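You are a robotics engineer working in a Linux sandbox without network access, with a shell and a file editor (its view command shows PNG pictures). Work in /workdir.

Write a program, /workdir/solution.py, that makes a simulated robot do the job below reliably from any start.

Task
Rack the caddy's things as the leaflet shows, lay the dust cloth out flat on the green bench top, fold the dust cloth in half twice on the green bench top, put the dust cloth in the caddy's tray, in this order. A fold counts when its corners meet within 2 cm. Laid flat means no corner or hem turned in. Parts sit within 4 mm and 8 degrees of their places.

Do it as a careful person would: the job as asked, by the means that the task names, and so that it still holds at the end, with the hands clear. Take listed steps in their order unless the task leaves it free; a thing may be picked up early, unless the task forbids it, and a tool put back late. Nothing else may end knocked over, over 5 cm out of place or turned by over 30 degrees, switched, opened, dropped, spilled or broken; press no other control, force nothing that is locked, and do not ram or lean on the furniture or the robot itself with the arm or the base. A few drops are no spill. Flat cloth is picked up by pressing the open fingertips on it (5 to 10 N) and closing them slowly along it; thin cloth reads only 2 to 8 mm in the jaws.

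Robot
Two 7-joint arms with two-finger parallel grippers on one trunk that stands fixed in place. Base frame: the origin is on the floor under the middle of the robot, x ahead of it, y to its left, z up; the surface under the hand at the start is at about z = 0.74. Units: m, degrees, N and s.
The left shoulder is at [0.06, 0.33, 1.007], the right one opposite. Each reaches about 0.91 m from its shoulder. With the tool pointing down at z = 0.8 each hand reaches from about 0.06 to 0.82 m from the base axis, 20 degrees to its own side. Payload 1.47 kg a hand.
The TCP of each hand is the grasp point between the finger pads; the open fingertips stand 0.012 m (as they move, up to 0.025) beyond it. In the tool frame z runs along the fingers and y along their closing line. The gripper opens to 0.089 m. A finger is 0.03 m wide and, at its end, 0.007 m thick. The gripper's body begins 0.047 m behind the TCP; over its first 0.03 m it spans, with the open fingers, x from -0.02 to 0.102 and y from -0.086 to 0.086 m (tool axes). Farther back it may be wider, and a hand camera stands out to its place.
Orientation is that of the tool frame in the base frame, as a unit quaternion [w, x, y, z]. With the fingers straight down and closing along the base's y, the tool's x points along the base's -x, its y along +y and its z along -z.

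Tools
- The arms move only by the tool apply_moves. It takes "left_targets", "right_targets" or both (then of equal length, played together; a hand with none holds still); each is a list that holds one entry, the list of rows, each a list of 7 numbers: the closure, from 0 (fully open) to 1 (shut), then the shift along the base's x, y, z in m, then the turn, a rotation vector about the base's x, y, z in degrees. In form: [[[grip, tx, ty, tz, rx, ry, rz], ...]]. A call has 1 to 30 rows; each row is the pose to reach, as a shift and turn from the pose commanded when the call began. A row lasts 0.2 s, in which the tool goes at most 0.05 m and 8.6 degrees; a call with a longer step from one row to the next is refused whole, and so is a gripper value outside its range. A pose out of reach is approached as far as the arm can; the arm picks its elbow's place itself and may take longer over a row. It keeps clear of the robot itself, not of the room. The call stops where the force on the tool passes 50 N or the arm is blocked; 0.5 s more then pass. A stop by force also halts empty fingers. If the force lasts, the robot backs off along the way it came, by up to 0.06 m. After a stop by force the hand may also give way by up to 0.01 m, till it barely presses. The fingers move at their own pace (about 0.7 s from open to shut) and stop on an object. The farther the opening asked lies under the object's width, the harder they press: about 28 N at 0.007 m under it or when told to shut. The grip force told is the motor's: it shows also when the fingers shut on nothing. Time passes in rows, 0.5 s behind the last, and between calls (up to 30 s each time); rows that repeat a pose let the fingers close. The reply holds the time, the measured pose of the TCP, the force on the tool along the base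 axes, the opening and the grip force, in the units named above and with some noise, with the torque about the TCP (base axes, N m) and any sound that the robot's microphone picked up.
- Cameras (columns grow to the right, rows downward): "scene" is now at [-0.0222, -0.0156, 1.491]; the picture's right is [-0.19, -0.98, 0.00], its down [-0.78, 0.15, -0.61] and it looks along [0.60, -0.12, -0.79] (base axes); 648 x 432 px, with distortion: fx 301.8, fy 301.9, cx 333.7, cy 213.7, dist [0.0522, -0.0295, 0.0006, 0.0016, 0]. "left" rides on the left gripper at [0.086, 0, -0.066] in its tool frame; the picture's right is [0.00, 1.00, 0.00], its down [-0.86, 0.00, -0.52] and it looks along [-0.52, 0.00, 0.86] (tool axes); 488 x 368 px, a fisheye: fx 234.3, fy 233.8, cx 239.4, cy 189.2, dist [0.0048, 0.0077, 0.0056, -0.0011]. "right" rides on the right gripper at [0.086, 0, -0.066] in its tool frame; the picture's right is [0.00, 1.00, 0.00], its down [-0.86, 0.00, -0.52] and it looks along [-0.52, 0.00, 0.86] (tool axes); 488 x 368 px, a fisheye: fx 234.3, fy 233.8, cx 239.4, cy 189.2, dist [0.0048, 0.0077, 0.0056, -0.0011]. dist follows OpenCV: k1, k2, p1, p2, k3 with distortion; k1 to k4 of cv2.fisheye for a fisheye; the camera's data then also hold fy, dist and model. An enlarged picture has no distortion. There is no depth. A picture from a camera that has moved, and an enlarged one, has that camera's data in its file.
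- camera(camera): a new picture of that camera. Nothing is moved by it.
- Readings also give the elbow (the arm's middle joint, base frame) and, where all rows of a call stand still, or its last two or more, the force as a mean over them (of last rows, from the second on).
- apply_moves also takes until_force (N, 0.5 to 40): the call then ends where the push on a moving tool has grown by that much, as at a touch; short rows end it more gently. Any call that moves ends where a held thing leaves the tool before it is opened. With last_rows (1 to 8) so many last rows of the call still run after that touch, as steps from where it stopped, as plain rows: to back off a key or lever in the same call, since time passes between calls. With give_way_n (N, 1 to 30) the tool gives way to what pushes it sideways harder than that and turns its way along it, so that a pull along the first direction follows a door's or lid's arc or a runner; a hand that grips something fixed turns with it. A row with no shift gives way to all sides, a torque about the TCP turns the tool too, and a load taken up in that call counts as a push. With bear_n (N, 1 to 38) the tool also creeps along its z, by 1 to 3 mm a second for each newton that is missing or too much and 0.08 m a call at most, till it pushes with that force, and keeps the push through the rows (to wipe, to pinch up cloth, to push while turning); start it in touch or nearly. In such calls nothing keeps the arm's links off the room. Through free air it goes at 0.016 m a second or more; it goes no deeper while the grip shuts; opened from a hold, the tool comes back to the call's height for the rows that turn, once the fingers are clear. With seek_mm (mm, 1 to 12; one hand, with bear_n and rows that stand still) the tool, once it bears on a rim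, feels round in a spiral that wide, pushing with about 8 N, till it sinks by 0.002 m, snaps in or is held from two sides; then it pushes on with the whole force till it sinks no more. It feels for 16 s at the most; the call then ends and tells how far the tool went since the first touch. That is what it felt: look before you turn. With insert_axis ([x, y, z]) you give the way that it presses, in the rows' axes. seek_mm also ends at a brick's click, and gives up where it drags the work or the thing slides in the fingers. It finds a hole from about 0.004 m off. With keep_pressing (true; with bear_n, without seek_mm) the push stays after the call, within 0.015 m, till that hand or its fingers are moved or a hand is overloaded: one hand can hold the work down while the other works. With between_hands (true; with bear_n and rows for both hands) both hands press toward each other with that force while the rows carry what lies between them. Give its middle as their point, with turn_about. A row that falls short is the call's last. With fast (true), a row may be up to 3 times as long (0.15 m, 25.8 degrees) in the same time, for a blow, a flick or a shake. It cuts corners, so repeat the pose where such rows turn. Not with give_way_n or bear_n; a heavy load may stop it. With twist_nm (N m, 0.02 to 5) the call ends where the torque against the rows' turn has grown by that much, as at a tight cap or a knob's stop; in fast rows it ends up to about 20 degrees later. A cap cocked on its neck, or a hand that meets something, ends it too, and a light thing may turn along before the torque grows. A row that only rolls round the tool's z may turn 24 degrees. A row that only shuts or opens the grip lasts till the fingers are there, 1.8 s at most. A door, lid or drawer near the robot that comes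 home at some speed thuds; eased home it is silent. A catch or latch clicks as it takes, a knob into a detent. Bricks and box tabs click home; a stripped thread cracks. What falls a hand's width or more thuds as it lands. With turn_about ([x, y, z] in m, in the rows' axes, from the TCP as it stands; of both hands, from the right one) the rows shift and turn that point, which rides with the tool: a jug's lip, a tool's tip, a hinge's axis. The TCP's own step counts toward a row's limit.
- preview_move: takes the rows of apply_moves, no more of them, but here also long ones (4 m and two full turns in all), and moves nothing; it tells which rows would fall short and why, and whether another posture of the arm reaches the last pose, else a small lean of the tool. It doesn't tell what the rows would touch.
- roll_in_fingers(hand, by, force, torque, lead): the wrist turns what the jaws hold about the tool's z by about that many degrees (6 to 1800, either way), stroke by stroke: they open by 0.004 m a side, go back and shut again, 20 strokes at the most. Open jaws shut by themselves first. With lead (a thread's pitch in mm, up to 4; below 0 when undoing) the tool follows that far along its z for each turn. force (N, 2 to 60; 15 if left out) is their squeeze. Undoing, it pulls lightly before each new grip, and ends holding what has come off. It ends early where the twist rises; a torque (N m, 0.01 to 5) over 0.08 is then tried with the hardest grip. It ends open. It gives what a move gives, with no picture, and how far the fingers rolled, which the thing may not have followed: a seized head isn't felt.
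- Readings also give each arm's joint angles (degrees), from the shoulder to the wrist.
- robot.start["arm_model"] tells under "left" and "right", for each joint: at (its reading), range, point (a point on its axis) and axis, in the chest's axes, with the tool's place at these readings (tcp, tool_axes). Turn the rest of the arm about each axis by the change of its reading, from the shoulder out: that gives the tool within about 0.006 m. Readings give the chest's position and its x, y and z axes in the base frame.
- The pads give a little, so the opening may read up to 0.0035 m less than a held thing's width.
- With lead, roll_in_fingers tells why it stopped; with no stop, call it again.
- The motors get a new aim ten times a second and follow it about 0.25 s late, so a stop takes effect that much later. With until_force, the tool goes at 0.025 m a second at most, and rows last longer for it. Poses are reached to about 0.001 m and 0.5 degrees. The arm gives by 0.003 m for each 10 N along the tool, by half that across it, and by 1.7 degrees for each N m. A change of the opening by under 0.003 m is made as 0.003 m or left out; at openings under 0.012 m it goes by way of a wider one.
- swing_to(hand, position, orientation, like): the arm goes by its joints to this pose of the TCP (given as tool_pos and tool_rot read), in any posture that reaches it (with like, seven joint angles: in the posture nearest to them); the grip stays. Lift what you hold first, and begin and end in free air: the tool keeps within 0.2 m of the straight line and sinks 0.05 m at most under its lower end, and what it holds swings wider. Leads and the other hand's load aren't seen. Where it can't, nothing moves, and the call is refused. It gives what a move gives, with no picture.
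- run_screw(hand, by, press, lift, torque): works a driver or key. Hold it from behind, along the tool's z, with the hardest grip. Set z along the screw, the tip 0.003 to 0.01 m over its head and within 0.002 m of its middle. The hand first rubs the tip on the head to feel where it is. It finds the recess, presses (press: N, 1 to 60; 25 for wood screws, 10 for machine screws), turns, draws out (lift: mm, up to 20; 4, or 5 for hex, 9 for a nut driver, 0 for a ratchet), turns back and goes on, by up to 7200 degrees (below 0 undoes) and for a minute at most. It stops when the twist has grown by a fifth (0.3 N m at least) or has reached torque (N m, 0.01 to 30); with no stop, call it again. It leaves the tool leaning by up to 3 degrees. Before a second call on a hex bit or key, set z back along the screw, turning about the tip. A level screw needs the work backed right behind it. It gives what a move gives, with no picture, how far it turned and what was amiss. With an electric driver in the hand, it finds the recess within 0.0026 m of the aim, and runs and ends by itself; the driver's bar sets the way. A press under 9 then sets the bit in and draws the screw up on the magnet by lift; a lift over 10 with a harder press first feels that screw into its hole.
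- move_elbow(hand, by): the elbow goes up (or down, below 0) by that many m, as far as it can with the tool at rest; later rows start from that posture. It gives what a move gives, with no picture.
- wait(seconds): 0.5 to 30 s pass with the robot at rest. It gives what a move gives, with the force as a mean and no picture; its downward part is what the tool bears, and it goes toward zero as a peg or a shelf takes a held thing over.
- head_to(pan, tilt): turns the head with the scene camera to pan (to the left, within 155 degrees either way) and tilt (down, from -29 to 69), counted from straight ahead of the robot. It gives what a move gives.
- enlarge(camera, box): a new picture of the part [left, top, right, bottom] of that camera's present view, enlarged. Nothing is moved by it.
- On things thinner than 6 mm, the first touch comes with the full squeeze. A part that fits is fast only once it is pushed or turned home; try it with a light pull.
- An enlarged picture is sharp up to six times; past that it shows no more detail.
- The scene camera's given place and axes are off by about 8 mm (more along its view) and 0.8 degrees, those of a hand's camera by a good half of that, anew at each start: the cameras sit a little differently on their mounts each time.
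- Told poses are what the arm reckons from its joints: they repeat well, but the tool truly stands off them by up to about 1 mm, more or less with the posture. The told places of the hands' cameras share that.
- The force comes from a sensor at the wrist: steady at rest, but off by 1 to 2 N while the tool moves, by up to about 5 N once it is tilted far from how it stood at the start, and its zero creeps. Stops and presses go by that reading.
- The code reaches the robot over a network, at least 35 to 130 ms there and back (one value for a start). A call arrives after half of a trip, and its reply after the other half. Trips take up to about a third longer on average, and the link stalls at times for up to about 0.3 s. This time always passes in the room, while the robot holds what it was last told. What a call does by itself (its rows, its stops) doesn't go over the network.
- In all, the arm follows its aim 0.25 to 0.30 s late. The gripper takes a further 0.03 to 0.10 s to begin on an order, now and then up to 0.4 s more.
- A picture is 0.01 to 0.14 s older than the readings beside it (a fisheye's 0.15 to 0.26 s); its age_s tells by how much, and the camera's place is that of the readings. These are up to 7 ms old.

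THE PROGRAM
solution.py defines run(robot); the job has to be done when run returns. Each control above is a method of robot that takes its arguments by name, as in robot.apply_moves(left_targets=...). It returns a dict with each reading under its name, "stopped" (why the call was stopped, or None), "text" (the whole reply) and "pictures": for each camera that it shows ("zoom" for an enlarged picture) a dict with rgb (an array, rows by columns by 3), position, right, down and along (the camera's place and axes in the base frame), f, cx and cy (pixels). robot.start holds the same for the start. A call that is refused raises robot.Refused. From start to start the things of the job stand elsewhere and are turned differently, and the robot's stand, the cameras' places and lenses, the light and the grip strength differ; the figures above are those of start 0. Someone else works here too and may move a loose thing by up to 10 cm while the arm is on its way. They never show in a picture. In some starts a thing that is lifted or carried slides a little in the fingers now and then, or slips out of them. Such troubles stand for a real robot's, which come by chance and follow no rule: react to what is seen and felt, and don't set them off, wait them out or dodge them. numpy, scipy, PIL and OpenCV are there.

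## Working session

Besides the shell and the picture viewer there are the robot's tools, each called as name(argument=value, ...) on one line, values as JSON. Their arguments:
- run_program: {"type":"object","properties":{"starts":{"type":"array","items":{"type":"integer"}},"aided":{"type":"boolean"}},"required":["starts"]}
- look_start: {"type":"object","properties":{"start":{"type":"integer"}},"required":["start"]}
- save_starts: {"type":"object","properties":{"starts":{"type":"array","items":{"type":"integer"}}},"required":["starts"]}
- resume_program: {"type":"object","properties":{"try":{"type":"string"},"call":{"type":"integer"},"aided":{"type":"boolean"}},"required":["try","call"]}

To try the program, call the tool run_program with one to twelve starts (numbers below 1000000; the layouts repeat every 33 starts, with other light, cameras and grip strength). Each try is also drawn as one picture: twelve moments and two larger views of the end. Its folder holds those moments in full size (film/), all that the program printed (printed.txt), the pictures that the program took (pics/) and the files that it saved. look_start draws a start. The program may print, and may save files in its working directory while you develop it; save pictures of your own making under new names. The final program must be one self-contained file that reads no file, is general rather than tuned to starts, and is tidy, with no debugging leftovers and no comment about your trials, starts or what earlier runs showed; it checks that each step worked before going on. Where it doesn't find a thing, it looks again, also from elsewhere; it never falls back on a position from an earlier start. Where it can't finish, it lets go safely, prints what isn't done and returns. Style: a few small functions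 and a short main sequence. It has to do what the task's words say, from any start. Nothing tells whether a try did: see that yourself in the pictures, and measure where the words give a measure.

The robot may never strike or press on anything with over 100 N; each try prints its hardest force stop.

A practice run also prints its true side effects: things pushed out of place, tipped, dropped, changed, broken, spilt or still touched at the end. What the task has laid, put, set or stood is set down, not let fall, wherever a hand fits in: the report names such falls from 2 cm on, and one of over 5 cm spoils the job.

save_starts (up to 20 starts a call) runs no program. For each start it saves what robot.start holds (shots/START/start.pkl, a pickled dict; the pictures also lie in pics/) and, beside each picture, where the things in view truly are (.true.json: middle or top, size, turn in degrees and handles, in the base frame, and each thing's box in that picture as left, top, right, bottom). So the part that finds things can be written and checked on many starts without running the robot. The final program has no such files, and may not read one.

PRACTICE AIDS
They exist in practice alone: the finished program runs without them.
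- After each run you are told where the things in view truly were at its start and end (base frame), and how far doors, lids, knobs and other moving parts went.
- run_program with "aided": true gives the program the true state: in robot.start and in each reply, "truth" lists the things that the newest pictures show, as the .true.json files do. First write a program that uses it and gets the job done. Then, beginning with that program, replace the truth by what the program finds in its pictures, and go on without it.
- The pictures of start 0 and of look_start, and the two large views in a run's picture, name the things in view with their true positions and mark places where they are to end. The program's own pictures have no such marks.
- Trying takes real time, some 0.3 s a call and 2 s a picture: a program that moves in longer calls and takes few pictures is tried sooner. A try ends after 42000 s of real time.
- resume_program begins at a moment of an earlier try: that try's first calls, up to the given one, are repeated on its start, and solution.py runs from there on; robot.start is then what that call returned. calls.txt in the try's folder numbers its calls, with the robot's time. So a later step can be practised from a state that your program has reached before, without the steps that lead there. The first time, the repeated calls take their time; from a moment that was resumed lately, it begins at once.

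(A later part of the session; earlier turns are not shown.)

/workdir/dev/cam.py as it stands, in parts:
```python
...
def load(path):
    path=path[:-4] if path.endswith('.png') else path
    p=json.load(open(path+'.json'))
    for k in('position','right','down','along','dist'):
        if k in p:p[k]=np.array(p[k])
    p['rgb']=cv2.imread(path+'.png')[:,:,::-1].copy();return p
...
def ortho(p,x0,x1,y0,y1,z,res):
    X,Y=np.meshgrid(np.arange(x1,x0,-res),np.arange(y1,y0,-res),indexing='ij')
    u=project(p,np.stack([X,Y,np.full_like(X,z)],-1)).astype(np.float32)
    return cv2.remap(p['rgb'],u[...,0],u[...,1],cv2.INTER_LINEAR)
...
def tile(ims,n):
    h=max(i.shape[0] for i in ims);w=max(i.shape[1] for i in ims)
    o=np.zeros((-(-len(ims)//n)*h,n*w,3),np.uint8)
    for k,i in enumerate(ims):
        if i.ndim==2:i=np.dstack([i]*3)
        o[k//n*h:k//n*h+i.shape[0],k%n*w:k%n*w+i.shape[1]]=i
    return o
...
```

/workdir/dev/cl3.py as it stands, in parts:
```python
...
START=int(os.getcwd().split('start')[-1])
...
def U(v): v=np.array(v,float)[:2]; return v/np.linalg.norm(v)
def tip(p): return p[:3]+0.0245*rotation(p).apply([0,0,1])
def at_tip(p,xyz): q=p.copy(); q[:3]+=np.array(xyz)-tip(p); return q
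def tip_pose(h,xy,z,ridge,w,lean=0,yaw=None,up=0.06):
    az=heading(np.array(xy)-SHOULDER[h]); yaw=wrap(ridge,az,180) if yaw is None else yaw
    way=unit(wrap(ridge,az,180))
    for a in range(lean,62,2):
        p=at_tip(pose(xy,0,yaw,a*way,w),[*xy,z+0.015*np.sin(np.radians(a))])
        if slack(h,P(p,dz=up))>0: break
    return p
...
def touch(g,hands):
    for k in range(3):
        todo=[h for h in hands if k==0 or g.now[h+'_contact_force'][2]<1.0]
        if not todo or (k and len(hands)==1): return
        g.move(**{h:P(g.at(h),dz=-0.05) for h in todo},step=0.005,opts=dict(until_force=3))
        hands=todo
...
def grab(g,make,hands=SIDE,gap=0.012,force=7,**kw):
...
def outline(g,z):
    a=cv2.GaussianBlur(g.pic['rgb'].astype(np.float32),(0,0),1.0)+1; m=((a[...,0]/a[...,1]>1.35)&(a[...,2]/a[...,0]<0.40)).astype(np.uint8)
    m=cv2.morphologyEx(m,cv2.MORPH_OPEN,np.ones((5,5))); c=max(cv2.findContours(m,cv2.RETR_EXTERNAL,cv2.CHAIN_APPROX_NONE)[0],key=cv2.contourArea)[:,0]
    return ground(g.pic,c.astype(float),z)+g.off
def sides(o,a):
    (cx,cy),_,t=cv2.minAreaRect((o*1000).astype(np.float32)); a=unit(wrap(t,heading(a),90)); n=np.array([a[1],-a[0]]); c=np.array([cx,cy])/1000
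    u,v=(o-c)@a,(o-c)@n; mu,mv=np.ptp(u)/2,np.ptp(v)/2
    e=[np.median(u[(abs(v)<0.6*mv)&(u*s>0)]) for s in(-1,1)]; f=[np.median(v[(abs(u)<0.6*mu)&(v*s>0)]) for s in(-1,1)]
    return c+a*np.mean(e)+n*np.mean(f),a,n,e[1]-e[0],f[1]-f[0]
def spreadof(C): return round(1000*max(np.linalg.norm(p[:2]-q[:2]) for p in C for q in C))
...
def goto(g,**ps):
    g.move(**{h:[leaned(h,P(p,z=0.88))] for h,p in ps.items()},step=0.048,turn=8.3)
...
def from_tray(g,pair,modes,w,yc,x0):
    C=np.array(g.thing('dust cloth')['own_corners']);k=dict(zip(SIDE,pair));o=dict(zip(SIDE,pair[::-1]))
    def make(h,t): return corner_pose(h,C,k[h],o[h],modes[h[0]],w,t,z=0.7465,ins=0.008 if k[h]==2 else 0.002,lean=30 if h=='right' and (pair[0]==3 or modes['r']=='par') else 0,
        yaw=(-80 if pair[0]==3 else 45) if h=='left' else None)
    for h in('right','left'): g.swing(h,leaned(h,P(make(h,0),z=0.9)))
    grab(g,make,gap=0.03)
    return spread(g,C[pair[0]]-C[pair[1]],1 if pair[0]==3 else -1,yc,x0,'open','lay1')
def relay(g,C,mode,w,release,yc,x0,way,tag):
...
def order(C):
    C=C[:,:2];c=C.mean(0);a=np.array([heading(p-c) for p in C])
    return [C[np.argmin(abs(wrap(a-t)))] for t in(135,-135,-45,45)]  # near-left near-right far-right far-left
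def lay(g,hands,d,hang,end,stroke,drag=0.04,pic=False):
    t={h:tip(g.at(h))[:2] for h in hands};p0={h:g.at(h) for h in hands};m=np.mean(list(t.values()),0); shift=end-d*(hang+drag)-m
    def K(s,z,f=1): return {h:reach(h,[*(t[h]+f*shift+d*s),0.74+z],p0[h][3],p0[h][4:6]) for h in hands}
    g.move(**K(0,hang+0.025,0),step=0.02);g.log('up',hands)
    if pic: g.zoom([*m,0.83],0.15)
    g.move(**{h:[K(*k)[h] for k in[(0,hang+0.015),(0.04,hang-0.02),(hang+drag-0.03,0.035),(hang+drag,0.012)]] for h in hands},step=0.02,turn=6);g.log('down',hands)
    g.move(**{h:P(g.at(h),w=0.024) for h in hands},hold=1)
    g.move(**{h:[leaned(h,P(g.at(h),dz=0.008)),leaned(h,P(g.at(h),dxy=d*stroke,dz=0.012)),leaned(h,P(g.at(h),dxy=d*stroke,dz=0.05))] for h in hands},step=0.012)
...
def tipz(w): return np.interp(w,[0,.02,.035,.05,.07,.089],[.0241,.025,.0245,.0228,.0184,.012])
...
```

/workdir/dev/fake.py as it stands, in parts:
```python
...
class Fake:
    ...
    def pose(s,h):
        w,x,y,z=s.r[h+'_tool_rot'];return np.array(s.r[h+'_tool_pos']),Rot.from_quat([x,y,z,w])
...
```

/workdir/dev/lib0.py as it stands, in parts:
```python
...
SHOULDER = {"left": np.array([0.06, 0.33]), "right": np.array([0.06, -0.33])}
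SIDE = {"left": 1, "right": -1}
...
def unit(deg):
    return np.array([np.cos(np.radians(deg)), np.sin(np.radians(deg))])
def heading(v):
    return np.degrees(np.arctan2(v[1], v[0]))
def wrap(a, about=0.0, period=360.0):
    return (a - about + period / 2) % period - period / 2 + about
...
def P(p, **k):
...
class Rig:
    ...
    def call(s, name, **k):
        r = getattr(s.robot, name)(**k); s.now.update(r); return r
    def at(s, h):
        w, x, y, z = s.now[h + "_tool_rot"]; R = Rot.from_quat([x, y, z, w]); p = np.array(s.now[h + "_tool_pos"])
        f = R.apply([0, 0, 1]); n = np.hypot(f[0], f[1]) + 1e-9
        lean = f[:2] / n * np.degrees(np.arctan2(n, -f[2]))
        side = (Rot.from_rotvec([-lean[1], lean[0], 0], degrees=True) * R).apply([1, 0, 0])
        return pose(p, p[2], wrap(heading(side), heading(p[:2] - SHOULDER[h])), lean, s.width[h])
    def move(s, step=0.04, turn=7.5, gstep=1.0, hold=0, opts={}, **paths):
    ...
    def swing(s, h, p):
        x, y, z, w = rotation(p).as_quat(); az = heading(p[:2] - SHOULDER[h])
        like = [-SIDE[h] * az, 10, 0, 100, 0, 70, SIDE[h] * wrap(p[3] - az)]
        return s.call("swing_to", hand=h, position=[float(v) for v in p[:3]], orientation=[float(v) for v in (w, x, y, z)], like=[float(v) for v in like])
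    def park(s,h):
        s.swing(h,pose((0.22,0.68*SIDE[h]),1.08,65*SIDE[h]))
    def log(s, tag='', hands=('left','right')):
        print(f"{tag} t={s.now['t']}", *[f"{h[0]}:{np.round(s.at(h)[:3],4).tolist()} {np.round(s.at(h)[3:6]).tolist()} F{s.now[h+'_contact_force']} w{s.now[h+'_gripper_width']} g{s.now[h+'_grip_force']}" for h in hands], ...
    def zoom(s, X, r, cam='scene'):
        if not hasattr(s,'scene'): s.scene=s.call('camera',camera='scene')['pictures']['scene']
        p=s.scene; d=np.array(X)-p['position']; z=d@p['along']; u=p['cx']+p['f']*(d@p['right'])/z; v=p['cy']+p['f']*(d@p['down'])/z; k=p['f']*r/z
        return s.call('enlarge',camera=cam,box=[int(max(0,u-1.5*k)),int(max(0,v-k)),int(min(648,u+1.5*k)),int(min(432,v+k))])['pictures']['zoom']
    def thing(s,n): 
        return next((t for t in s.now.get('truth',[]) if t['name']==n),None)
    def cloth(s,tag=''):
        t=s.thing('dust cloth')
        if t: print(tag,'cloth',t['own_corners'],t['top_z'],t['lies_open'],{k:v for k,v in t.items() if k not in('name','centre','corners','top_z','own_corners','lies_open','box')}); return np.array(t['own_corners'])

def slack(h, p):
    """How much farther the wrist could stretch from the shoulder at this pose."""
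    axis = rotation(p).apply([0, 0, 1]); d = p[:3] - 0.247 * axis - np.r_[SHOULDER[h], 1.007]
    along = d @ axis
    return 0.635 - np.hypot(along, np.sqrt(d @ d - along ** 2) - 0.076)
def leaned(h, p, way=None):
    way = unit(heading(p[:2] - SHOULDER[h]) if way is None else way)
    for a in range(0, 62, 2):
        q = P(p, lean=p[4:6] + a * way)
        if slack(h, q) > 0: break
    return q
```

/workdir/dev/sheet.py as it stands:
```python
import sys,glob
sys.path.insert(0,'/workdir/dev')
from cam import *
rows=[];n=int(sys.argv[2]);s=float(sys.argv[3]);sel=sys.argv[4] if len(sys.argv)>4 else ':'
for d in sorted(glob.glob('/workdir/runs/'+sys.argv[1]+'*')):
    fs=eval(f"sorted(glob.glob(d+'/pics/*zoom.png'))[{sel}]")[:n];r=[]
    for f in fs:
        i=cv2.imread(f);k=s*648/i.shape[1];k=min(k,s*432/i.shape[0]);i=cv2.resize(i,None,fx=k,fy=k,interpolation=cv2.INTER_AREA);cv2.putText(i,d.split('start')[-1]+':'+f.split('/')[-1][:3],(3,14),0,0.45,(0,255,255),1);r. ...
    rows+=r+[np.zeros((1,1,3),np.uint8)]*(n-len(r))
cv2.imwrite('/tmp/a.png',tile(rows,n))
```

```bash
cd /workdir && sed -n 55,75p runs/012_start21/calls.txt | cut -c1-200; cat dev/fake.py; cat dev/x.sh
```

```text
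55 122.0 s apply_moves
56 123.3 s apply_moves
57 127.3 s apply_moves
58 128.6 s apply_moves
59 128.6 s enlarge
60 130.6 s apply_moves
61 130.7 s enlarge
62 136.5 s apply_moves
63 136.6 s enlarge
64 137.8 s apply_moves
65 139.8 s apply_moves
66 139.8 s enlarge
67 140.8 s apply_moves
68 143.1 s apply_moves
69 143.2 s enlarge
70 145.4 s apply_moves
71 147.1 s apply_moves
72 147.9 s apply_moves
73 149.0 s apply_moves
74 149.1 s enlarge
75 150.9 s apply_moves
"""Kinematic stand-in for the robot: checks calls for form, step limits and reach; no physics."""
import sys,os,pickle,json,numpy as np
sys.path.insert(0,'/workdir/dev')
from scipy.spatial.transform import Rotation as Rot
import kin,cam
class Fake:
    class Refused(Exception):pass
    def __init__(s,i):
        s.start=pickle.load(open(f'/workdir/shots/{i%33}/start.pkl','rb'));s.r={k:v for k,v in s.start.items()};s.start['truth']=s.r['truth']=list(cam.truth(i).values());s.A=kin.arms(i%33);s.calls=0;s.bad=0
    def pose(s,h):
        w,x,y,z=s.r[h+'_tool_rot'];return np.array(s.r[h+'_tool_pos']),Rot.from_quat([x,y,z,w])
    def set(s,h,p,R,q0=None):
        q,e=s.A[h].ik(p,R.as_matrix(),s.r[h+'_joint angles'] if q0 is None else q0)
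        if e>0.002: s.bad+=1;print('UNREACHABLE call',s.calls,h,p.round(3),round(e,3),q.round()) if s.bad<6 else 0
        x,y,z,w=R.as_quat();s.r[h+'_tool_pos']=p.tolist();s.r[h+'_tool_rot']=[w,x,y,z];s.r[h+'_joint angles']=q.tolist()
    def clear(s):
        P=[]
        for h in s.A:
            t,R,pts,_=s.A[h].fk(np.array(s.r[h+'_joint angles']));c=[pts[3],pts[5],pts[6],t-0.06*R[:,2]]
            P.append(np.concatenate([np.linspace(a,b,8) for a,b in zip(c,c[1:])]))
        d=np.linalg.norm(P[0][:,None]-P[1],axis=2).min()
        if d<0.13: print('ARMS CLOSE call',s.calls,round(d,3))
    def apply_moves(s,**k):
        s.calls+=1
        for h in s.A:
            if h+'_targets' in k:
                rows=np.array(k[h+'_targets'][0]);assert 1<=len(rows)<=30 and np.isfinite(rows).all();p,R=s.pose(h);a=np.zeros(7)
                for r in rows:
                    assert np.linalg.norm(r[1:4]-a[1:4])<=0.05 and np.degrees((Rot.from_rotvec(r[4:],degrees=True)*Rot.from_rotvec(a[4:],degrees=True).inv()).magnitude())<=8.6,(a,r);a=r
                    s.set(h,p+r[1:4],Rot.from_rotvec(r[4:],degrees=True)*R)
        s.clear();s.r['t']+=0.2*len(rows)+0.6;return dict(s.r)
    def swing_to(s,hand,position,orientation,like=None):
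        s.calls+=1;w,x,y,z=orientation;s.set(hand,np.array(position),Rot.from_quat([x,y,z,w]),like);s.clear();s.r['t']+=3;return dict(s.r)
    def enlarge(s,**k): s.calls+=1;return dict(s.r,pictures={'zoom':s.start['pictures']['scene']})
    def __getattr__(s,n): return lambda **k: dict(s.r)
if __name__=='__main__':
    for i in map(int,sys.argv[1:]):
        os.makedirs(f'/tmp/f/start{i}',exist_ok=True);os.chdir(f'/tmp/f/start{i}');ns={};exec(open('/workdir/solution.py').read(),ns);f=Fake(i)
        if 'look' in ns:
            old=ns['look']
            def look(g,c,tag,r=0):
                old(g,c,tag);c=np.array(c);g.c=c
                return np.array([[c[0]+a,c[1]+b,0.74] for a,b in((.165,.17),(-.165,.17),(-.165,-.17),(.165,-.17))])
            ns['outline']=lambda g,z:g.c[:2]+np.array([[np.cos(t),np.sin(t)] for t in np.linspace(0,6.28,200)]).clip(-.6,.6)*.15
            ns['look']=look;ns['Rig'].cloth=lambda *a:np.zeros((4,3));ns['spreadof']=lambda C:5;f.r['right_gripper_width']=0.004
        ns['held']=lambda *a:True;ns['touch']=lambda *a:None;next(t for t in f.r['truth'] if t['name']=='dust cloth')['lies_open']=1;ns['Rig'].log=lambda *a:None;ns['run'](f);print(i,'t',round(f.r['t']),'calls',f.calls)
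#!/bin/bash
cat /workdir/dev/lib0.py - > /workdir/solution.py
```

View /workdir/runs/012_start21/film.png

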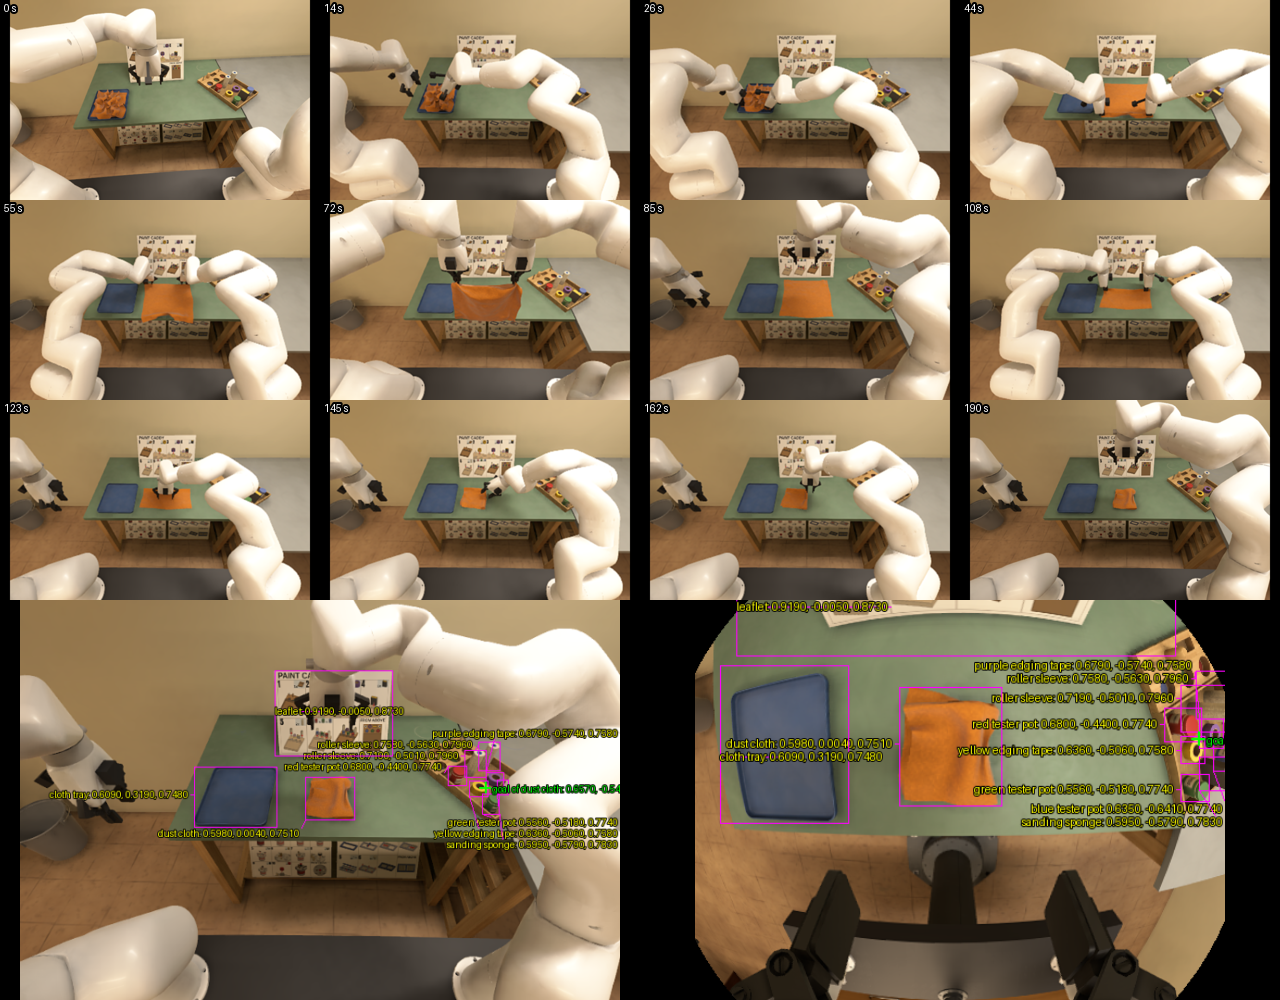

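```bash
cd /workdir
for s in 21 6 10 14 19; do grep -n enlarge runs/012_start$s/calls.txt | head -3 | tr '\n' ' '; echo; done; grep -E '^(fold1|strip|off)' runs/012_start21/log.txt | cut -c1-200
```

```text
20:20 49.8 s enlarge 38:38 85.0 s enlarge 52:52 116.0 s enlarge 
21:21 50.6 s enlarge 39:39 86.2 s enlarge 53:53 117.6 s enlarge 
21:21 50.9 s enlarge 38:38 87.1 s enlarge 51:51 115.0 s enlarge 
20:20 45.0 s enlarge 37:37 76.8 s enlarge 50:50 110.9 s enlarge 
20:20 57.2 s enlarge 37:37 94.2 s enlarge 50:50 127.7 s enlarge 
off [ 0.01167111 -0.00012885]
fold1 cloth [[0.53, 0.172, 0.741], [0.526, 0.166, 0.742], [0.523, -0.174, 0.743], [0.527, -0.167, 0.741]] 0.757 0.52 {}
strip [ 0.611 -0.   ] 89.6 0.336 0.167
```

```bash
cd /workdir && cat > dev/cl4.py <<'E'
def look(g,c,tag,r=0.2):
    g.move(**{h:leaned(h,P(g.at(h),dz=0.05)) for h in SIDE if g.at(h)[2]<0.86} or {'right':g.at('right')})
    g.move(left=pose((0.40,0.42),1.0,np.clip(g.at('left')[3],-135,90),width=0.05),right=leaned('right',pose((c[0]-0.05,c[1]),1.07,0,(12,0)),0),step=0.048,turn=8.3)
    p=g.call('enlarge',camera='right',box=[60,40,420,280])['pictures']['zoom']; g.pic={k:np.array(v) if isinstance(v,list) else v for k,v in p.items()}
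    return g.cloth(tag)
def pair(m,e,z,w,lean,s=0.068,spread=20):
    out={}
    for h in SIDE:
        l=lean+(spread if h=='left' else 0); xy=m-SIDE[h]*s*e
        out[h]=at_tip(pose((0,0),0,wrap(heading(-SIDE[h]*e),heading(xy-SHOULDER[h])),l*e,w),[*xy,z+0.015*np.sin(np.radians(abs(l)))])
    return out
def least_lean(m,e):
    return next(l for l in range(-4,50,2) if all(slack(h,p)>0 for h,p in pair(m,e,0.92,0,l).items()))
def shift(ps,**k): return {h:P(p,**k) for h,p in ps.items()}
def now(g): return {h:g.at(h) for h in SIDE}
def squeeze2(g,ps,force,n,fix=0):
    g.move(**shift(ps,dz=0.10),step=0.048,turn=8.3)
    g.move(**shift(ps,dz=0.012)); touch(g,list(ps)); g.move(**now(g),hold=3,opts=dict(bear_n=force)); q=now(g); w=ps['right'][6]; g.log('bear')
    ws=list(np.linspace(w,0.013,n+1)[1:])+[0]
    g.move(**{h:[P(q[h],dxy=fix*(w-v)/2,dz=tipz(v)-tipz(w) if n>3 else 0,w=v) for v in ws] for h in ps},hold=3,opts=dict(bear_n=force)); g.log('shut')
    g.move(**shift(now(g),dz=0.02),step=0.01); print('PINCH2',w,force,n,[g.now[h+'_gripper_width'] for h in SIDE])
def lay2(g,e,lean,d,hang,end,stroke,drag=0.04,pics=True,wopen=0.03,low=0.012,s=0.068,step=0.02):
    t=(tip(g.at('left'))+tip(g.at('right')))[:2]/2; s0=end-d*(hang+drag); K=lambda xy,z,w=0: pair(xy,e,0.74+z,w,lean,s)
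    g.move(**K(t,hang+0.025),step=0.02); g.log('up')
    if pics: g.zoom([*t,0.83],0.14)
    g.move(**{h:[K(s0+d*s_,z)[h] for s_,z in[(0,hang+0.015),(0.04,hang-0.02),(hang+drag-0.03,0.035),(hang+drag,low)]] for h in SIDE},step=step); g.cloth('down')
    g.move(**K(end,low,wopen),hold=1)
    g.move(**{h:[K(end,low+0.008,wopen)[h],K(end+d*stroke,low+0.012,wopen)[h],K(end+d*stroke,0.10,wopen)[h]] for h in SIDE},step=0.014)
def report(g,c,tag):
    C=look(g,c,tag); print('RESULT',tag,spreadof(C),g.thing('dust cloth')['lies_open'],np.round((C-C.mean(0))*1000).astype(int).tolist()); return C
def fold2(g,c,w=0.085,force=7,n=3,stroke=0.04,bias=0,**k):
    m,a,e,la,ln=sides(outline(g,0.746),unit(90)); print('strip',m.round(3),round(heading(a),1),round(la,3),round(ln,3))
    lean=least_lean(m,e); ps=pair(m+a*bias,e,0.743,w,lean)
    g.move(right=P(ps['right'],z=0.98,dxy=(0,-0.2)),step=0.048,turn=8.3); g.swing('left',P(ps['left'],z=0.98,dxy=(0,0.15)))
    squeeze2(g,ps,force,n); lay2(g,e,lean,-a,0.17-w/2,m-a*(0.01-w/2),stroke,**k); return report(g,c,'fold2')
def regrip(g,c,w=0.065,pin=0.045,force=7,n=8,stroke=0.04,tag='carry',**k):
    m,a,e,la,ln=sides(outline(g,0.75),unit(90)); print('packet',m.round(3),round(heading(a),1),round(la,3),round(ln,3))
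    lean=least_lean(m-a*0.085,e); inner=m-a*(la/2-pin)
    squeeze2(g,pair(inner-a*w/2,e,0.745,w,lean),force,n,a); lay2(g,e,lean,-a,la-pin,inner,stroke,**k); return report(g,c,tag)
def nudge(g,xy,d,far):
    h='right'; p=tip_pose(h,xy,0.74,heading(d)+90,0)
    g.move(right=[P(p,dz=0.06),P(p,dz=0.01)],step=0.048,turn=8.3); touch(g,[h]); q=P(g.at(h),dz=0.0008)
    g.move(right=[q,P(q,dxy=d*far)],step=0.008,hold=1); g.zoom([*xy,0.75],0.06); g.cloth('pushed'); g.move(right=[P(q,dxy=d*(far-0.01)),P(q,dxy=d*(far-0.01),dz=0.06)],step=0.02); C=g.cloth('nudged')
    print('RESULT nudge',spreadof(C),np.round((C-C.mean(0))*1000).astype(int).tolist()); return C
E
cat > /tmp/m.py <<'E'
def run(robot):
    if '/runs/' in os.getcwd(): sys.stdout=open('log.txt','w',buffering=1)
    g=Rig(robot); g.off=np.array([0.0117,0]); c=[0.62,0,0.74]
    try:
        look(g,c,'start')
        C=fold2(g,c)
        C=regrip(g,c)
    except Abort as e: print('ABORT',e); g.log('abort'); g.call('camera',camera='scene')
E
cat dev/lib0.py dev/cl3.py dev/cl4.py /tmp/m.py > solution.py
sed -i "s/^START=.*/START=int('0'+''.join(c for c in os.getcwd().split('start')[-1].split('_')[0] if c.isdigit()))/" solution.py dev/cl3.py
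python3 dev/fake.py 21
```

```text
strip [0.62 0.  ] 90.0 0.18 0.18
PINCH2 0.085 7 3 [0.0887, 0.004]
UNREACHABLE call 14 right [0.685 0.055 0.916] 0.004 [ 28.  68.  21.  23. -23.  86.  37.]
UNREACHABLE call 14 right [0.685 0.073 0.915] 0.011 [34. 65.  1. 27. -4. 82. 34.]
UNREACHABLE call 14 right [0.685 0.091 0.914] 0.022 [36. 62. -3. 32. -1. 79. 35.]
UNREACHABLE call 14 right [0.685 0.109 0.913] 0.03 [37. 63. -4. 32.  0. 78. 36.]
UNREACHABLE call 14 right [0.685 0.127 0.912] 0.039 [38. 63. -4. 32.  0. 77. 37.]
RESULT fold2 5 1 [[165, 170, 0], [-165, 170, 0], [-165, -170, 0], [165, -170, 0]]
packet [0.62 0.  ] 90.0 0.18 0.18
PINCH2 0.065 7 8 [0.0887, 0.004]
ARMS CLOSE call 25 0.123
RESULT carry 5 1 [[165, 170, 0], [-165, 170, 0], [-165, -170, 0], [165, -170, 0]]
21 t 56 calls 32
```

```bash
cd /workdir && python3 - <<'E'
s=open('dev/cl4.py').read()
s=s.replace("lean=least_lean(m,e); ps","lean=least_lean(m+a*0.11,e); ps").replace("m-a*(0.01-w/2),stroke,**k)","m-a*0.06,stroke,**k)").replace("lean=least_lean(m-a*0.085,e)","lean=least_lean(m+a*0.12,e)")
open('dev/cl4.py','w').write(s)
E
cat dev/lib0.py dev/cl3.py dev/cl4.py /tmp/m.py > solution.py; python3 dev/fake.py 21
```

```text
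strip [0.62 0.  ] 90.0 0.18 0.18
PINCH2 0.085 7 3 [0.0887, 0.004]
RESULT fold2 5 1 [[165, 170, 0], [-165, 170, 0], [-165, -170, 0], [165, -170, 0]]
packet [0.62 0.  ] 90.0 0.18 0.18
PINCH2 0.065 7 8 [0.0887, 0.004]
RESULT carry 5 1 [[165, 170, 0], [-165, 170, 0], [-165, -170, 0], [165, -170, 0]]
21 t 56 calls 32
```

resume_program(try="runs/012_start21", call=52, aided=true)

```text
start 21: the program ran to its end; ended at 188 s after 35 calls; force stops 0; side effects: none; picture: runs/013_start21/film.png
truly, at the start (base frame, m): blue tester pot middle [0.635, -0.641, 0.774], turned 32.0 degrees; green tester pot middle [0.556, -0.518, 0.774], turned 32.0 degrees; red tester pot middle [0.68, -0.44, 0.774], turned 32.0 degrees; roller sleeve middle [0.719, -0.501, 0.796], turned -58.0 degrees; roller sleeve middle [0.758, -0.563, 0.796], turned -58.0 degrees; yellow edging tape middle [0.636, -0.506, 0.758], turned -58.0 degrees; purple edging tape middle [0.679, -0.574, 0.758], turned -58.0 degrees; sanding sponge middle [0.595, -0.579, 0.783], turned -148.0 degrees; dust cloth middle [0.609, 0.321, 0.757], its own corners [[0.723, 0.427, 0.745], [0.513, 0.425, 0.745], [0.482, 0.224, 0.755], [0.71, 0.219, 0.745]], 42% lying open; green bench top top [0.771, -0.02, 0.74], turned -90.0 degrees; caddy's tray top [0.657, -0.54, 0.746], turned -58.0 degrees
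truly, at the end (base frame, m): blue tester pot middle [0.635, -0.641, 0.774], turned 32.0 degrees; green tester pot middle [0.556, -0.518, 0.774], turned 32.0 degrees; red tester pot middle [0.68, -0.44, 0.774], turned 32.0 degrees; roller sleeve middle [0.719, -0.501, 0.796], turned -58.0 degrees; roller sleeve middle [0.758, -0.563, 0.796], turned -58.0 degrees; yellow edging tape middle [0.636, -0.506, 0.758], turned -58.0 degrees; purple edging tape middle [0.679, -0.574, 0.758], turned -58.0 degrees; sanding sponge middle [0.595, -0.579, 0.783], turned -148.0 degrees; dust cloth middle [0.623, -0.006, 0.745], its own corners [[0.577, 0.107, 0.743], [0.536, 0.061, 0.743], [0.528, 0.066, 0.741], [0.581, 0.1, 0.741]], 29% lying open; green bench top top [0.771, -0.02, 0.74], turned -90.0 degrees; caddy's tray top [0.657, -0.54, 0.746], turned -58.0 degrees; cloth tray middle [0.609, 0.319, 0.748], turned -91.0 degrees; leaflet middle [0.919, -0.005, 0.873], turned -89.0 degrees
```

```bash
cd /workdir && cut -c1-230 runs/013_start21/log.txt; python3 dev/sheet.py 013 5 0.6
```

```text
start cloth [[0.53, 0.172, 0.741], [0.526, 0.166, 0.742], [0.523, -0.174, 0.743], [0.527, -0.167, 0.741]] 0.757 0.52 {}
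strip [ 0.612 -0.001] 89.6 0.335 0.167
stopped: stopped in row 7 (left hand): the force on the tool changed by as much as was asked; the c
stopped: stopped in row 3 (right hand): the force on the tool changed by as much as was asked; the 
bear t=133.3 l:[0.5315, -0.0011, 0.7624] [-181.0, 40.0, -0.0] F[-1.4, 0.5, 7.2] w0.0829 g2.5 r:[0.6741, -0.0008, 0.7602] [-1.0, 20.0, -0.0] F[-1.4, -0.5, 6.0] w0.0832 g2.5 
shut t=141.7 l:[0.5306, -0.0003, 0.7706] [-180.0, 41.0, -0.0] F[2.1, 1.3, 9.8] w0.0043 g28.3 r:[0.6726, -0.0015, 0.7704] [-1.0, 21.0, -0.0] F[0.9, -0.7, 7.5] w0.0061 g13.4 
PINCH2 0.085 7 3 [0.0041, 0.0049]
up t=145.5 l:[0.5276, 0.0009, 0.9203] [-180.0, 40.0, -0.0] F[0.1, 0.2, -0.6] w0.0041 g28.2 r:[0.6699, -0.0018, 0.9206] [-0.0, 20.0, 0.0] F[-0.2, 0.0, 0.1] w0.0049 g28.3 
down cloth [[0.57, 0.1, 0.743], [0.534, 0.049, 0.743], [0.526, 0.058, 0.741], [0.568, 0.053, 0.741]] 0.785 0.24 {}
fold2 cloth [[0.57, 0.099, 0.743], [0.534, 0.049, 0.743], [0.526, 0.058, 0.741], [0.568, 0.053, 0.741]] 0.768 0.29 {}
RESULT fold2 62 0.29 [[20, 34, 1], [-15, -16, 1], [-23, -7, -1], [18, -12, -1]]
packet [ 0.623 -0.005] 81.6 0.177 0.175
stopped: stopped in row 6 (left hand): the force on the tool changed by as much as was asked; the c
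bear t=167.1 l:[0.5304, -0.071, 0.7663] [-188.0, 48.0, -7.0] F[-1.4, 0.8, 5.0] w0.0655 g1.5 r:[0.6707, -0.0888, 0.767] [-8.0, 28.0, -3.0] F[-0.4, 0.3, 5.1] w0.0653 g1.5 
shut t=170.1 l:[0.5407, -0.0424, 0.77] [-188.0, 48.0, -7.0] F[-1.5, -1.7, 8.6] w0.0043 g8.8 r:[0.6773, -0.0591, 0.772] [-8.0, 28.0, -4.0] F[-0.1, -1.1, 6.8] w0.0041 g28.2 
PINCH2 0.065 7 8 [0.0041, 0.0041]
up t=173.5 l:[0.5374, -0.0389, 0.9244] [-188.0, 48.0, -7.0] F[0.6, -0.3, -0.5] w0.0041 g6.2 r:[0.6786, -0.0596, 0.9265] [-8.0, 28.0, -4.0] F[-0.6, 0.4, 0.1] w0.0041 g27.9 
down cloth [[0.576, 0.107, 0.743], [0.533, 0.057, 0.743], [0.528, 0.065, 0.741], [0.581, 0.1, 0.741]] 0.785 0.25 {}
carry cloth [[0.577, 0.107, 0.743], [0.536, 0.061, 0.743], [0.528, 0.066, 0.741], [0.581, 0.1, 0.741]] 0.773 0.29 {}
RESULT carry 64 0.29 [[21, 24, 1], [-19, -22, 1], [-27, -17, -1], [25, 17, -1]]
```

View /tmp/a.png

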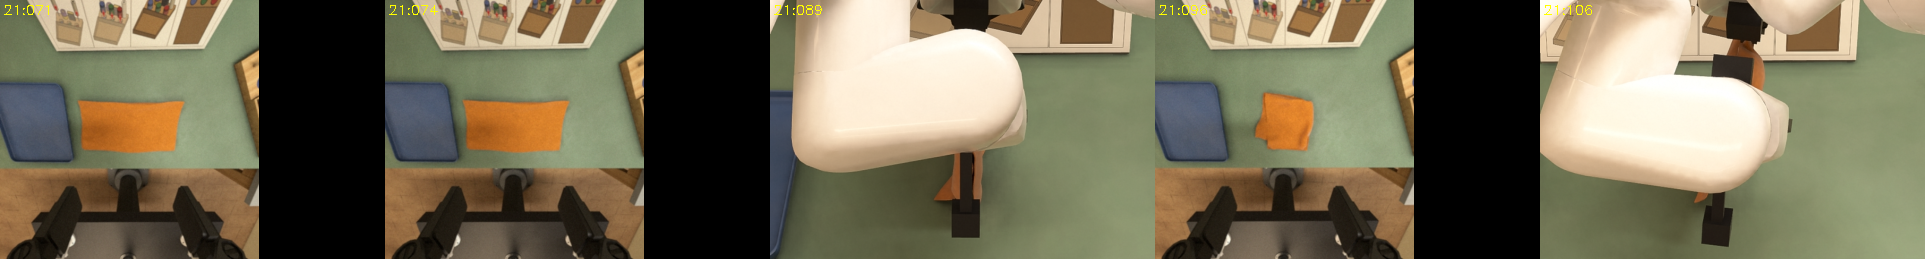

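```bash
cd /workdir && ls -l --time-style=full-iso runs/013_start21 runs/013_start21/pics | awk '{print $7,$9}' | cut -c1-60; ls -l --time-style=full-iso solution.py; python3 - <<'E'
import sys,glob
sys.path.insert(0,'dev')
from cam import *
fs=sorted(glob.glob('runs/013_start21/pics/*zoom.png'))
ims=[]
for f in [fs[3],fs[-1]]+[sorted(glob.glob(f'runs/012_start{s}/pics/*zoom.png'))[7] for s in (6,10,14,21)]:
    p=load(f); c={'6':(.51,.11),'10':(.56,.03),'14':(.42,.045),'21':(.62,.08)}[f.split('start')[1].split('/')[0]] if '012' in f else (.62,0)
    ims.append(ortho(p,c[0]-.14,c[0]+.12,c[1]-.13,c[1]+.13,.745,.0005))
cv2.imwrite('/tmp/a.png',tile(ims,3)[:,:,::-1])
E
```

```text
 
 
00:00:00.000000000 calls.txt
02:11:47.834652794 film
00:00:00.000000000 film.png
02:11:34.806653379 log.txt
02:11:34.795046710 pics
01:53:44.782701432 printed.txt
01:53:44.245743753 solution.py
 
 
 
00:00:00.000000000 071_zoom.json
00:00:00.000000000 071_zoom.png
00:00:00.000000000 074_zoom.json
00:00:00.000000000 074_zoom.png
00:00:00.000000000 088_scene.json
00:00:00.000000000 088_scene.png
00:00:00.000000000 089_zoom.json
00:00:00.000000000 089_zoom.png
00:00:00.000000000 096_zoom.json
00:00:00.000000000 096_zoom.png
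00:00:00.000000000 106_zoom.json
00:00:00.000000000 106_zoom.png
00:00:00.000000000 113_zoom.json
00:00:00.000000000 113_zoom.png
-rw-r--r-- 1 agent agent 23294 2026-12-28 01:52:43.138704201 +0000 solution.py
```

View /tmp/a.png

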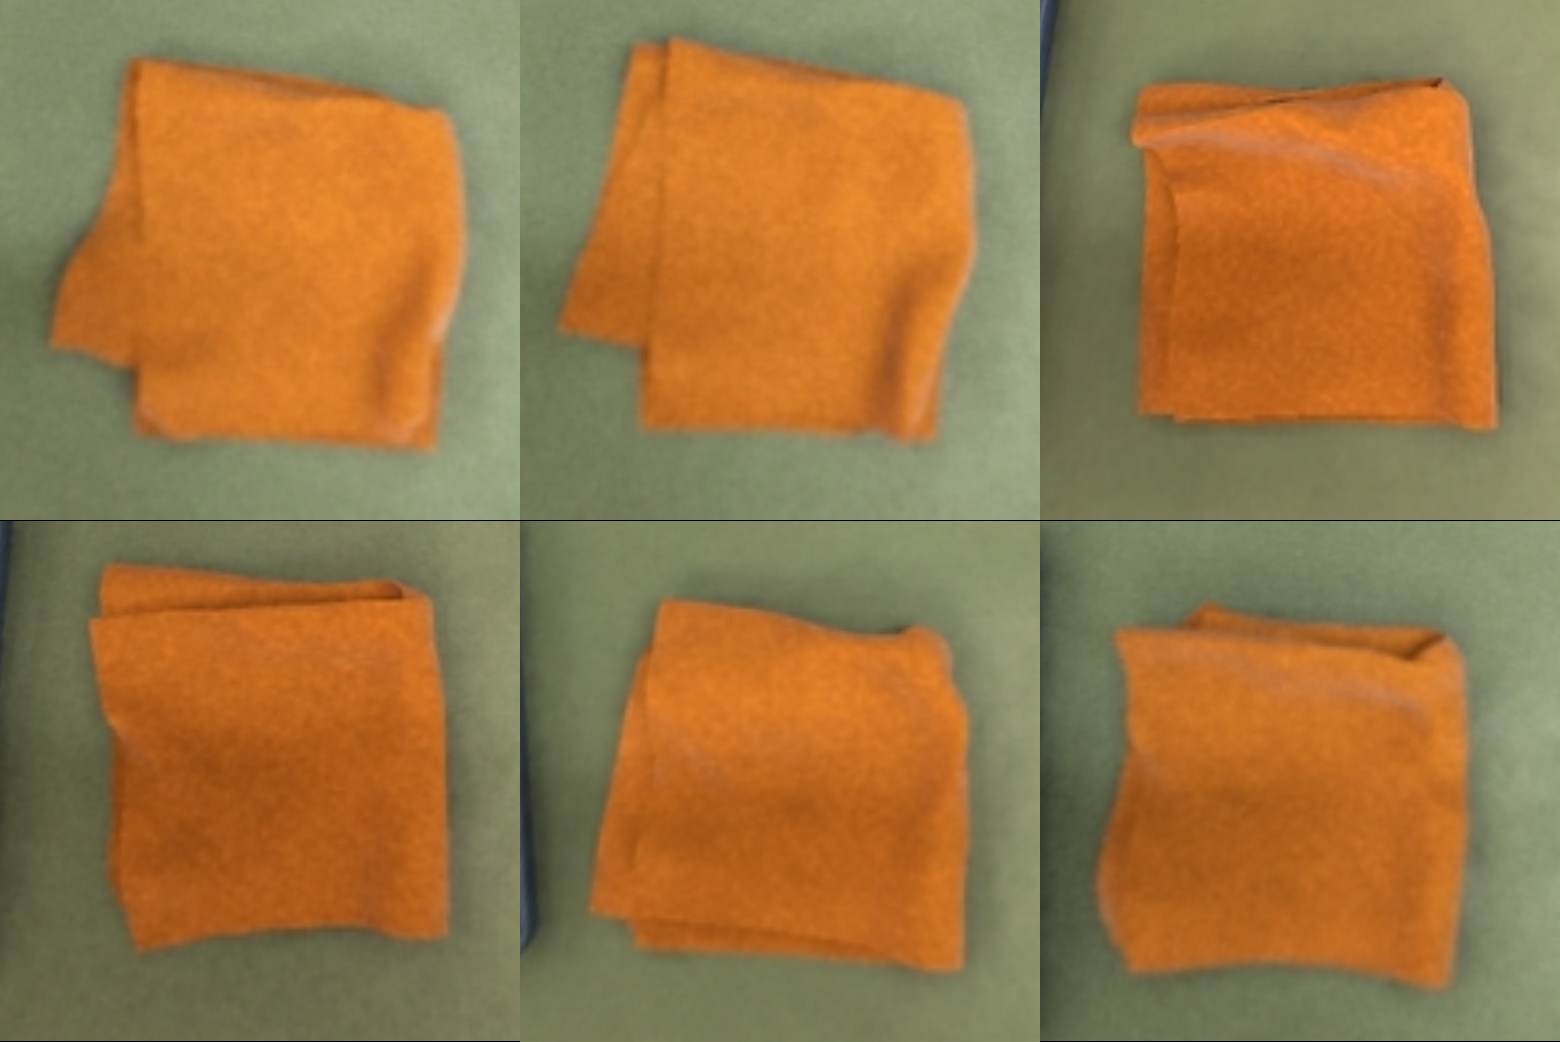

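```bash
cd /workdir && python3 - <<'E'
s=open('dev/cl4.py').read()
a=s.index('def pair('); b=s.index('def shift(')
s=s[:a]+'''CFG=dict(spread=12,near=0.068,far=0.068)
def pair(m,e,z,w,lean):
    out={}
    for h in SIDE:
        l=lean+(CFG['spread'] if h=='left' else 0); xy=m+e*(-CFG['near'] if h=='left' else CFG['far'])
        out[h]=at_tip(pose((0,0),0,wrap(heading(-SIDE[h]*e),heading(xy-SHOULDER[h])),l*e,w),[*xy,z+0.015*np.sin(np.radians(abs(l)))])
    return out
def least_lean(e,*pts):
    l=next(l for l in range(-4,50,2) if all(slack(h,p)>0 for m,z in pts for h,p in pair(m,e,z,0,l).items())); print('lean',l); return l
'''+s[b:]
s=s.replace(",0.74+z,w,lean,s)",",0.74+z,w,lean)").replace("least_lean(m+a*0.11,e)","least_lean(e,(m+a*0.11,0.90),(m-a*0.1,0.8))").replace("least_lean(m+a*0.12,e)","least_lean(e,(m+a*0.12,0.90),(m-a*0.1,0.85))")
s=s.replace("    if pics: g.zoom([*t,0.83],0.14)\n","")
s=s.replace("g.move(**shift(ps,dz=0.10),step=0.048,turn=8.3)","g.move(**{h:[P(p,dz=0.10,dxy=(0,SIDE[h]*0.12)),P(p,dz=0.08)] for h,p in ps.items()},step=0.048,turn=8.3)")
s=s.replace("g.move(right=P(ps['right'],z=0.98,dxy=(0,-0.2)),step=0.048,turn=8.3); g.swing('left',P(ps['left'],z=0.98,dxy=(0,0.15)))","enter(g,ps)")
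s+='''
def enter(g,ps):
    g.move(right=P(ps['right'],z=0.95,dxy=(-0.03,-0.15)),step=0.048,turn=8.3); g.swing('left',P(ps['left'],z=0.98,dxy=(0,0.25)))
def fold1(g,C,c,hem,w=0.05,stroke=0.03):
    Q=order(C);m=dict(left=(Q[0]+Q[3])/2,right=(Q[1]+Q[2])/2);a=U(m['left']-m['right']);d=np.array([a[1],-a[0]]); mid=(m['left']+m['right'])/2
    def make(h,t): return tip_pose(h,m[h]-SIDE[h]*a*(0.025+0.01*t)+d*0.002,0.742,heading(a),w+0.01*t,yaw=wrap(heading(a*SIDE[h]),90*SIDE[h]))
    goto(g,**{h:make(h,0) for h in SIDE});grab(g,make);lay(g,SIDE,d,0.17-w/2,np.array([hem+0.17-w/2,mid[1]]),stroke,drag=0.03)
    C=look(g,c,'fold1'); s=C[np.argsort(C[:,1])]; print('RESULT fold1',spreadof(s[:2]),spreadof(s[2:])); return C
def classic(g,c,w=0.06,pin=0.035,force=7,n=8,release='open',low=0.012):
    m,a,e,la,ln=sides(outline(g,0.746),unit(90)); print('strip',m.round(3),round(heading(a),1),round(la,3),round(ln,3))
    r=la/2-pin; lean=least_lean(e,(m+a*la/2,0.80),(m,0.88),(m-a*la/2,0.82)); ps=pair(m-a*(r+w/2),e,0.743,w,lean); enter(g,ps)
    squeeze2(g,ps,force,n,a); K=lambda s,z,w=0: pair(m+a*s,e,0.74+z,w,lean)
    def go(pts,**k): g.move(**{h:[K(*p)[h] for p in pts] for h in SIDE},**k)
    go([(-r+0.03,0.05),(-0.02,r-0.025),(0.02,r-0.025),(r-0.03,0.045),(r-0.003,low)],step=0.02); g.cloth('down')
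    if release=='open': go([(r,low,0.03),(r+0.005,low+0.01,0.06),(r+0.005,0.09,0.06)],step=0.012,gstep=0.015)
    if release=='wide': go([(r+0.012,low,0.03),(r+0.035,low,0.08),(r+0.035,0.09,0.08)],step=0.012,gstep=0.015)
    if release=='stroke': go([(r,low,0.03),(r,low+0.006,0.03),(r+0.06,low+0.006,0.03),(r+0.06,0.09,0.03)],step=0.012,gstep=0.015)
    if release=='up': go([(r,low,0.014),(r,low,0.014),(r+0.01,0.05,0.014),(r+0.01,0.09,0.03)],step=0.012)
    return report(g,c,'fold2')
'''
open('dev/cl4.py','w').write(s)
E
cat > /tmp/m.py <<'E'
V={6:('classic',dict(release='open'),{}),10:('classic',dict(release='stroke'),dict(w=0.06,pin=0.04)),14:('classic',dict(release='wide',pin=0.03),dict(w=0.075,pin=0.055)),
   21:('classic',dict(release='up'),dict(stroke=0.0)),19:('mid',dict(w=0.085),{}),28:('classic',dict(release='open',pin=0.027,w=0.05),dict(drag=0.02))}
def run(robot):
    if '/runs/' in os.getcwd(): sys.stdout=open('log.txt','w',buffering=1)
    g=Rig(robot); kind,f2,rg=V[START]; g.off=np.zeros(2)
    for h in SIDE: g.park(h)
    g.call('head_to',pan=0,tilt=50); g.scene=g.call('camera',camera='scene')['pictures']['scene']
    x0=g.thing('green bench top')['top'][0]-0.32; yc={6:0.02,10:-0.05,14:-0.04,21:-0.03,19:-0.03,28:0.0}[START]; c=[x0+0.17,yc,0.74]
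    try:
        C=from_tray(g,(1,2),dict(l='par',r='par'),0.045,yc,x0); way=1
        for k in range(3):
            C,wy=relay(g,C,'perp',0.05,0.055,yc,x0,way,f'lay{k+2}'); way=-wy
            if g.thing('dust cloth')['lies_open']>0.93: break
        else: return
        g.off=C.mean(0)[:2]-sides(outline(g,0.742),unit(90))[0]; print('off',g.off)
        fold1(g,C,c,max(x0+0.045,0.36))
        if kind=='mid':
            CFG.update(spread=18,near=0.048,far=0.072); fold2(g,c,**f2); CFG.update(spread=12,near=0.068,far=0.068)
        else: classic(g,c,**f2)
        regrip(g,c,**rg)
    except Abort as e: print('ABORT',e); g.log('abort'); g.call('camera',camera='scene')
E
cat dev/lib0.py dev/cl3.py dev/cl4.py /tmp/m.py > solution.py; python3 dev/fake.py 6 10 14 21 19 28 | grep -v -E '^(RESULT|strip|packet|PINCH|off|relay)'
```

```text
lean -4
lean 6
6 t 133 calls 68
lean -4
ARMS CLOSE call 47 0.124
lean 4
ARMS CLOSE call 57 0.121
ARMS CLOSE call 58 0.125
ARMS CLOSE call 59 0.125
ARMS CLOSE call 60 0.128
ARMS CLOSE call 61 0.127
ARMS CLOSE call 62 0.118
ARMS CLOSE call 63 0.128
ARMS CLOSE call 64 0.128
ARMS CLOSE call 65 0.119
ARMS CLOSE call 66 0.119
10 t 135 calls 68
lean -4
lean -4
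14 t 132 calls 68
lean 10
ARMS CLOSE call 47 0.113
ARMS CLOSE call 48 0.117
ARMS CLOSE call 49 0.117
ARMS CLOSE call 50 0.119
ARMS CLOSE call 51 0.118
ARMS CLOSE call 52 0.128
ARMS CLOSE call 53 0.123
ARMS CLOSE call 54 0.119
lean 18
ARMS CLOSE call 57 0.106
ARMS CLOSE call 58 0.108
ARMS CLOSE call 59 0.108
ARMS CLOSE call 60 0.11
ARMS CLOSE call 61 0.111
ARMS CLOSE call 62 0.105
ARMS CLOSE call 63 0.11
ARMS CLOSE call 64 0.11
ARMS CLOSE call 65 0.109
ARMS CLOSE call 66 0.109
21 t 134 calls 68
lean 16
ARMS CLOSE call 47 0.125
ARMS CLOSE call 48 0.124
ARMS CLOSE call 49 0.124
ARMS CLOSE call 50 0.124
ARMS CLOSE call 51 0.124
ARMS CLOSE call 52 0.118
ARMS CLOSE call 53 0.119
ARMS CLOSE call 54 0.119
ARMS CLOSE call 55 0.115
ARMS CLOSE call 56 0.115
lean 18
ARMS CLOSE call 59 0.109
ARMS CLOSE call 60 0.109
ARMS CLOSE call 61 0.109
ARMS CLOSE call 62 0.112
ARMS CLOSE call 63 0.113
ARMS CLOSE call 64 0.108
ARMS CLOSE call 65 0.112
ARMS CLOSE call 66 0.112
ARMS CLOSE call 67 0.108
ARMS CLOSE call 68 0.108
19 t 138 calls 70
lean 2
ARMS CLOSE call 47 0.127
lean 12
ARMS CLOSE call 57 0.12
ARMS CLOSE call 58 0.121
ARMS CLOSE call 59 0.121
ARMS CLOSE call 60 0.124
ARMS CLOSE call 61 0.124
ARMS CLOSE call 62 0.119
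ARMS CLOSE call 63 0.123
ARMS CLOSE call 64 0.123
ARMS CLOSE call 65 0.119
ARMS CLOSE call 66 0.119
28 t 133 calls 68
```

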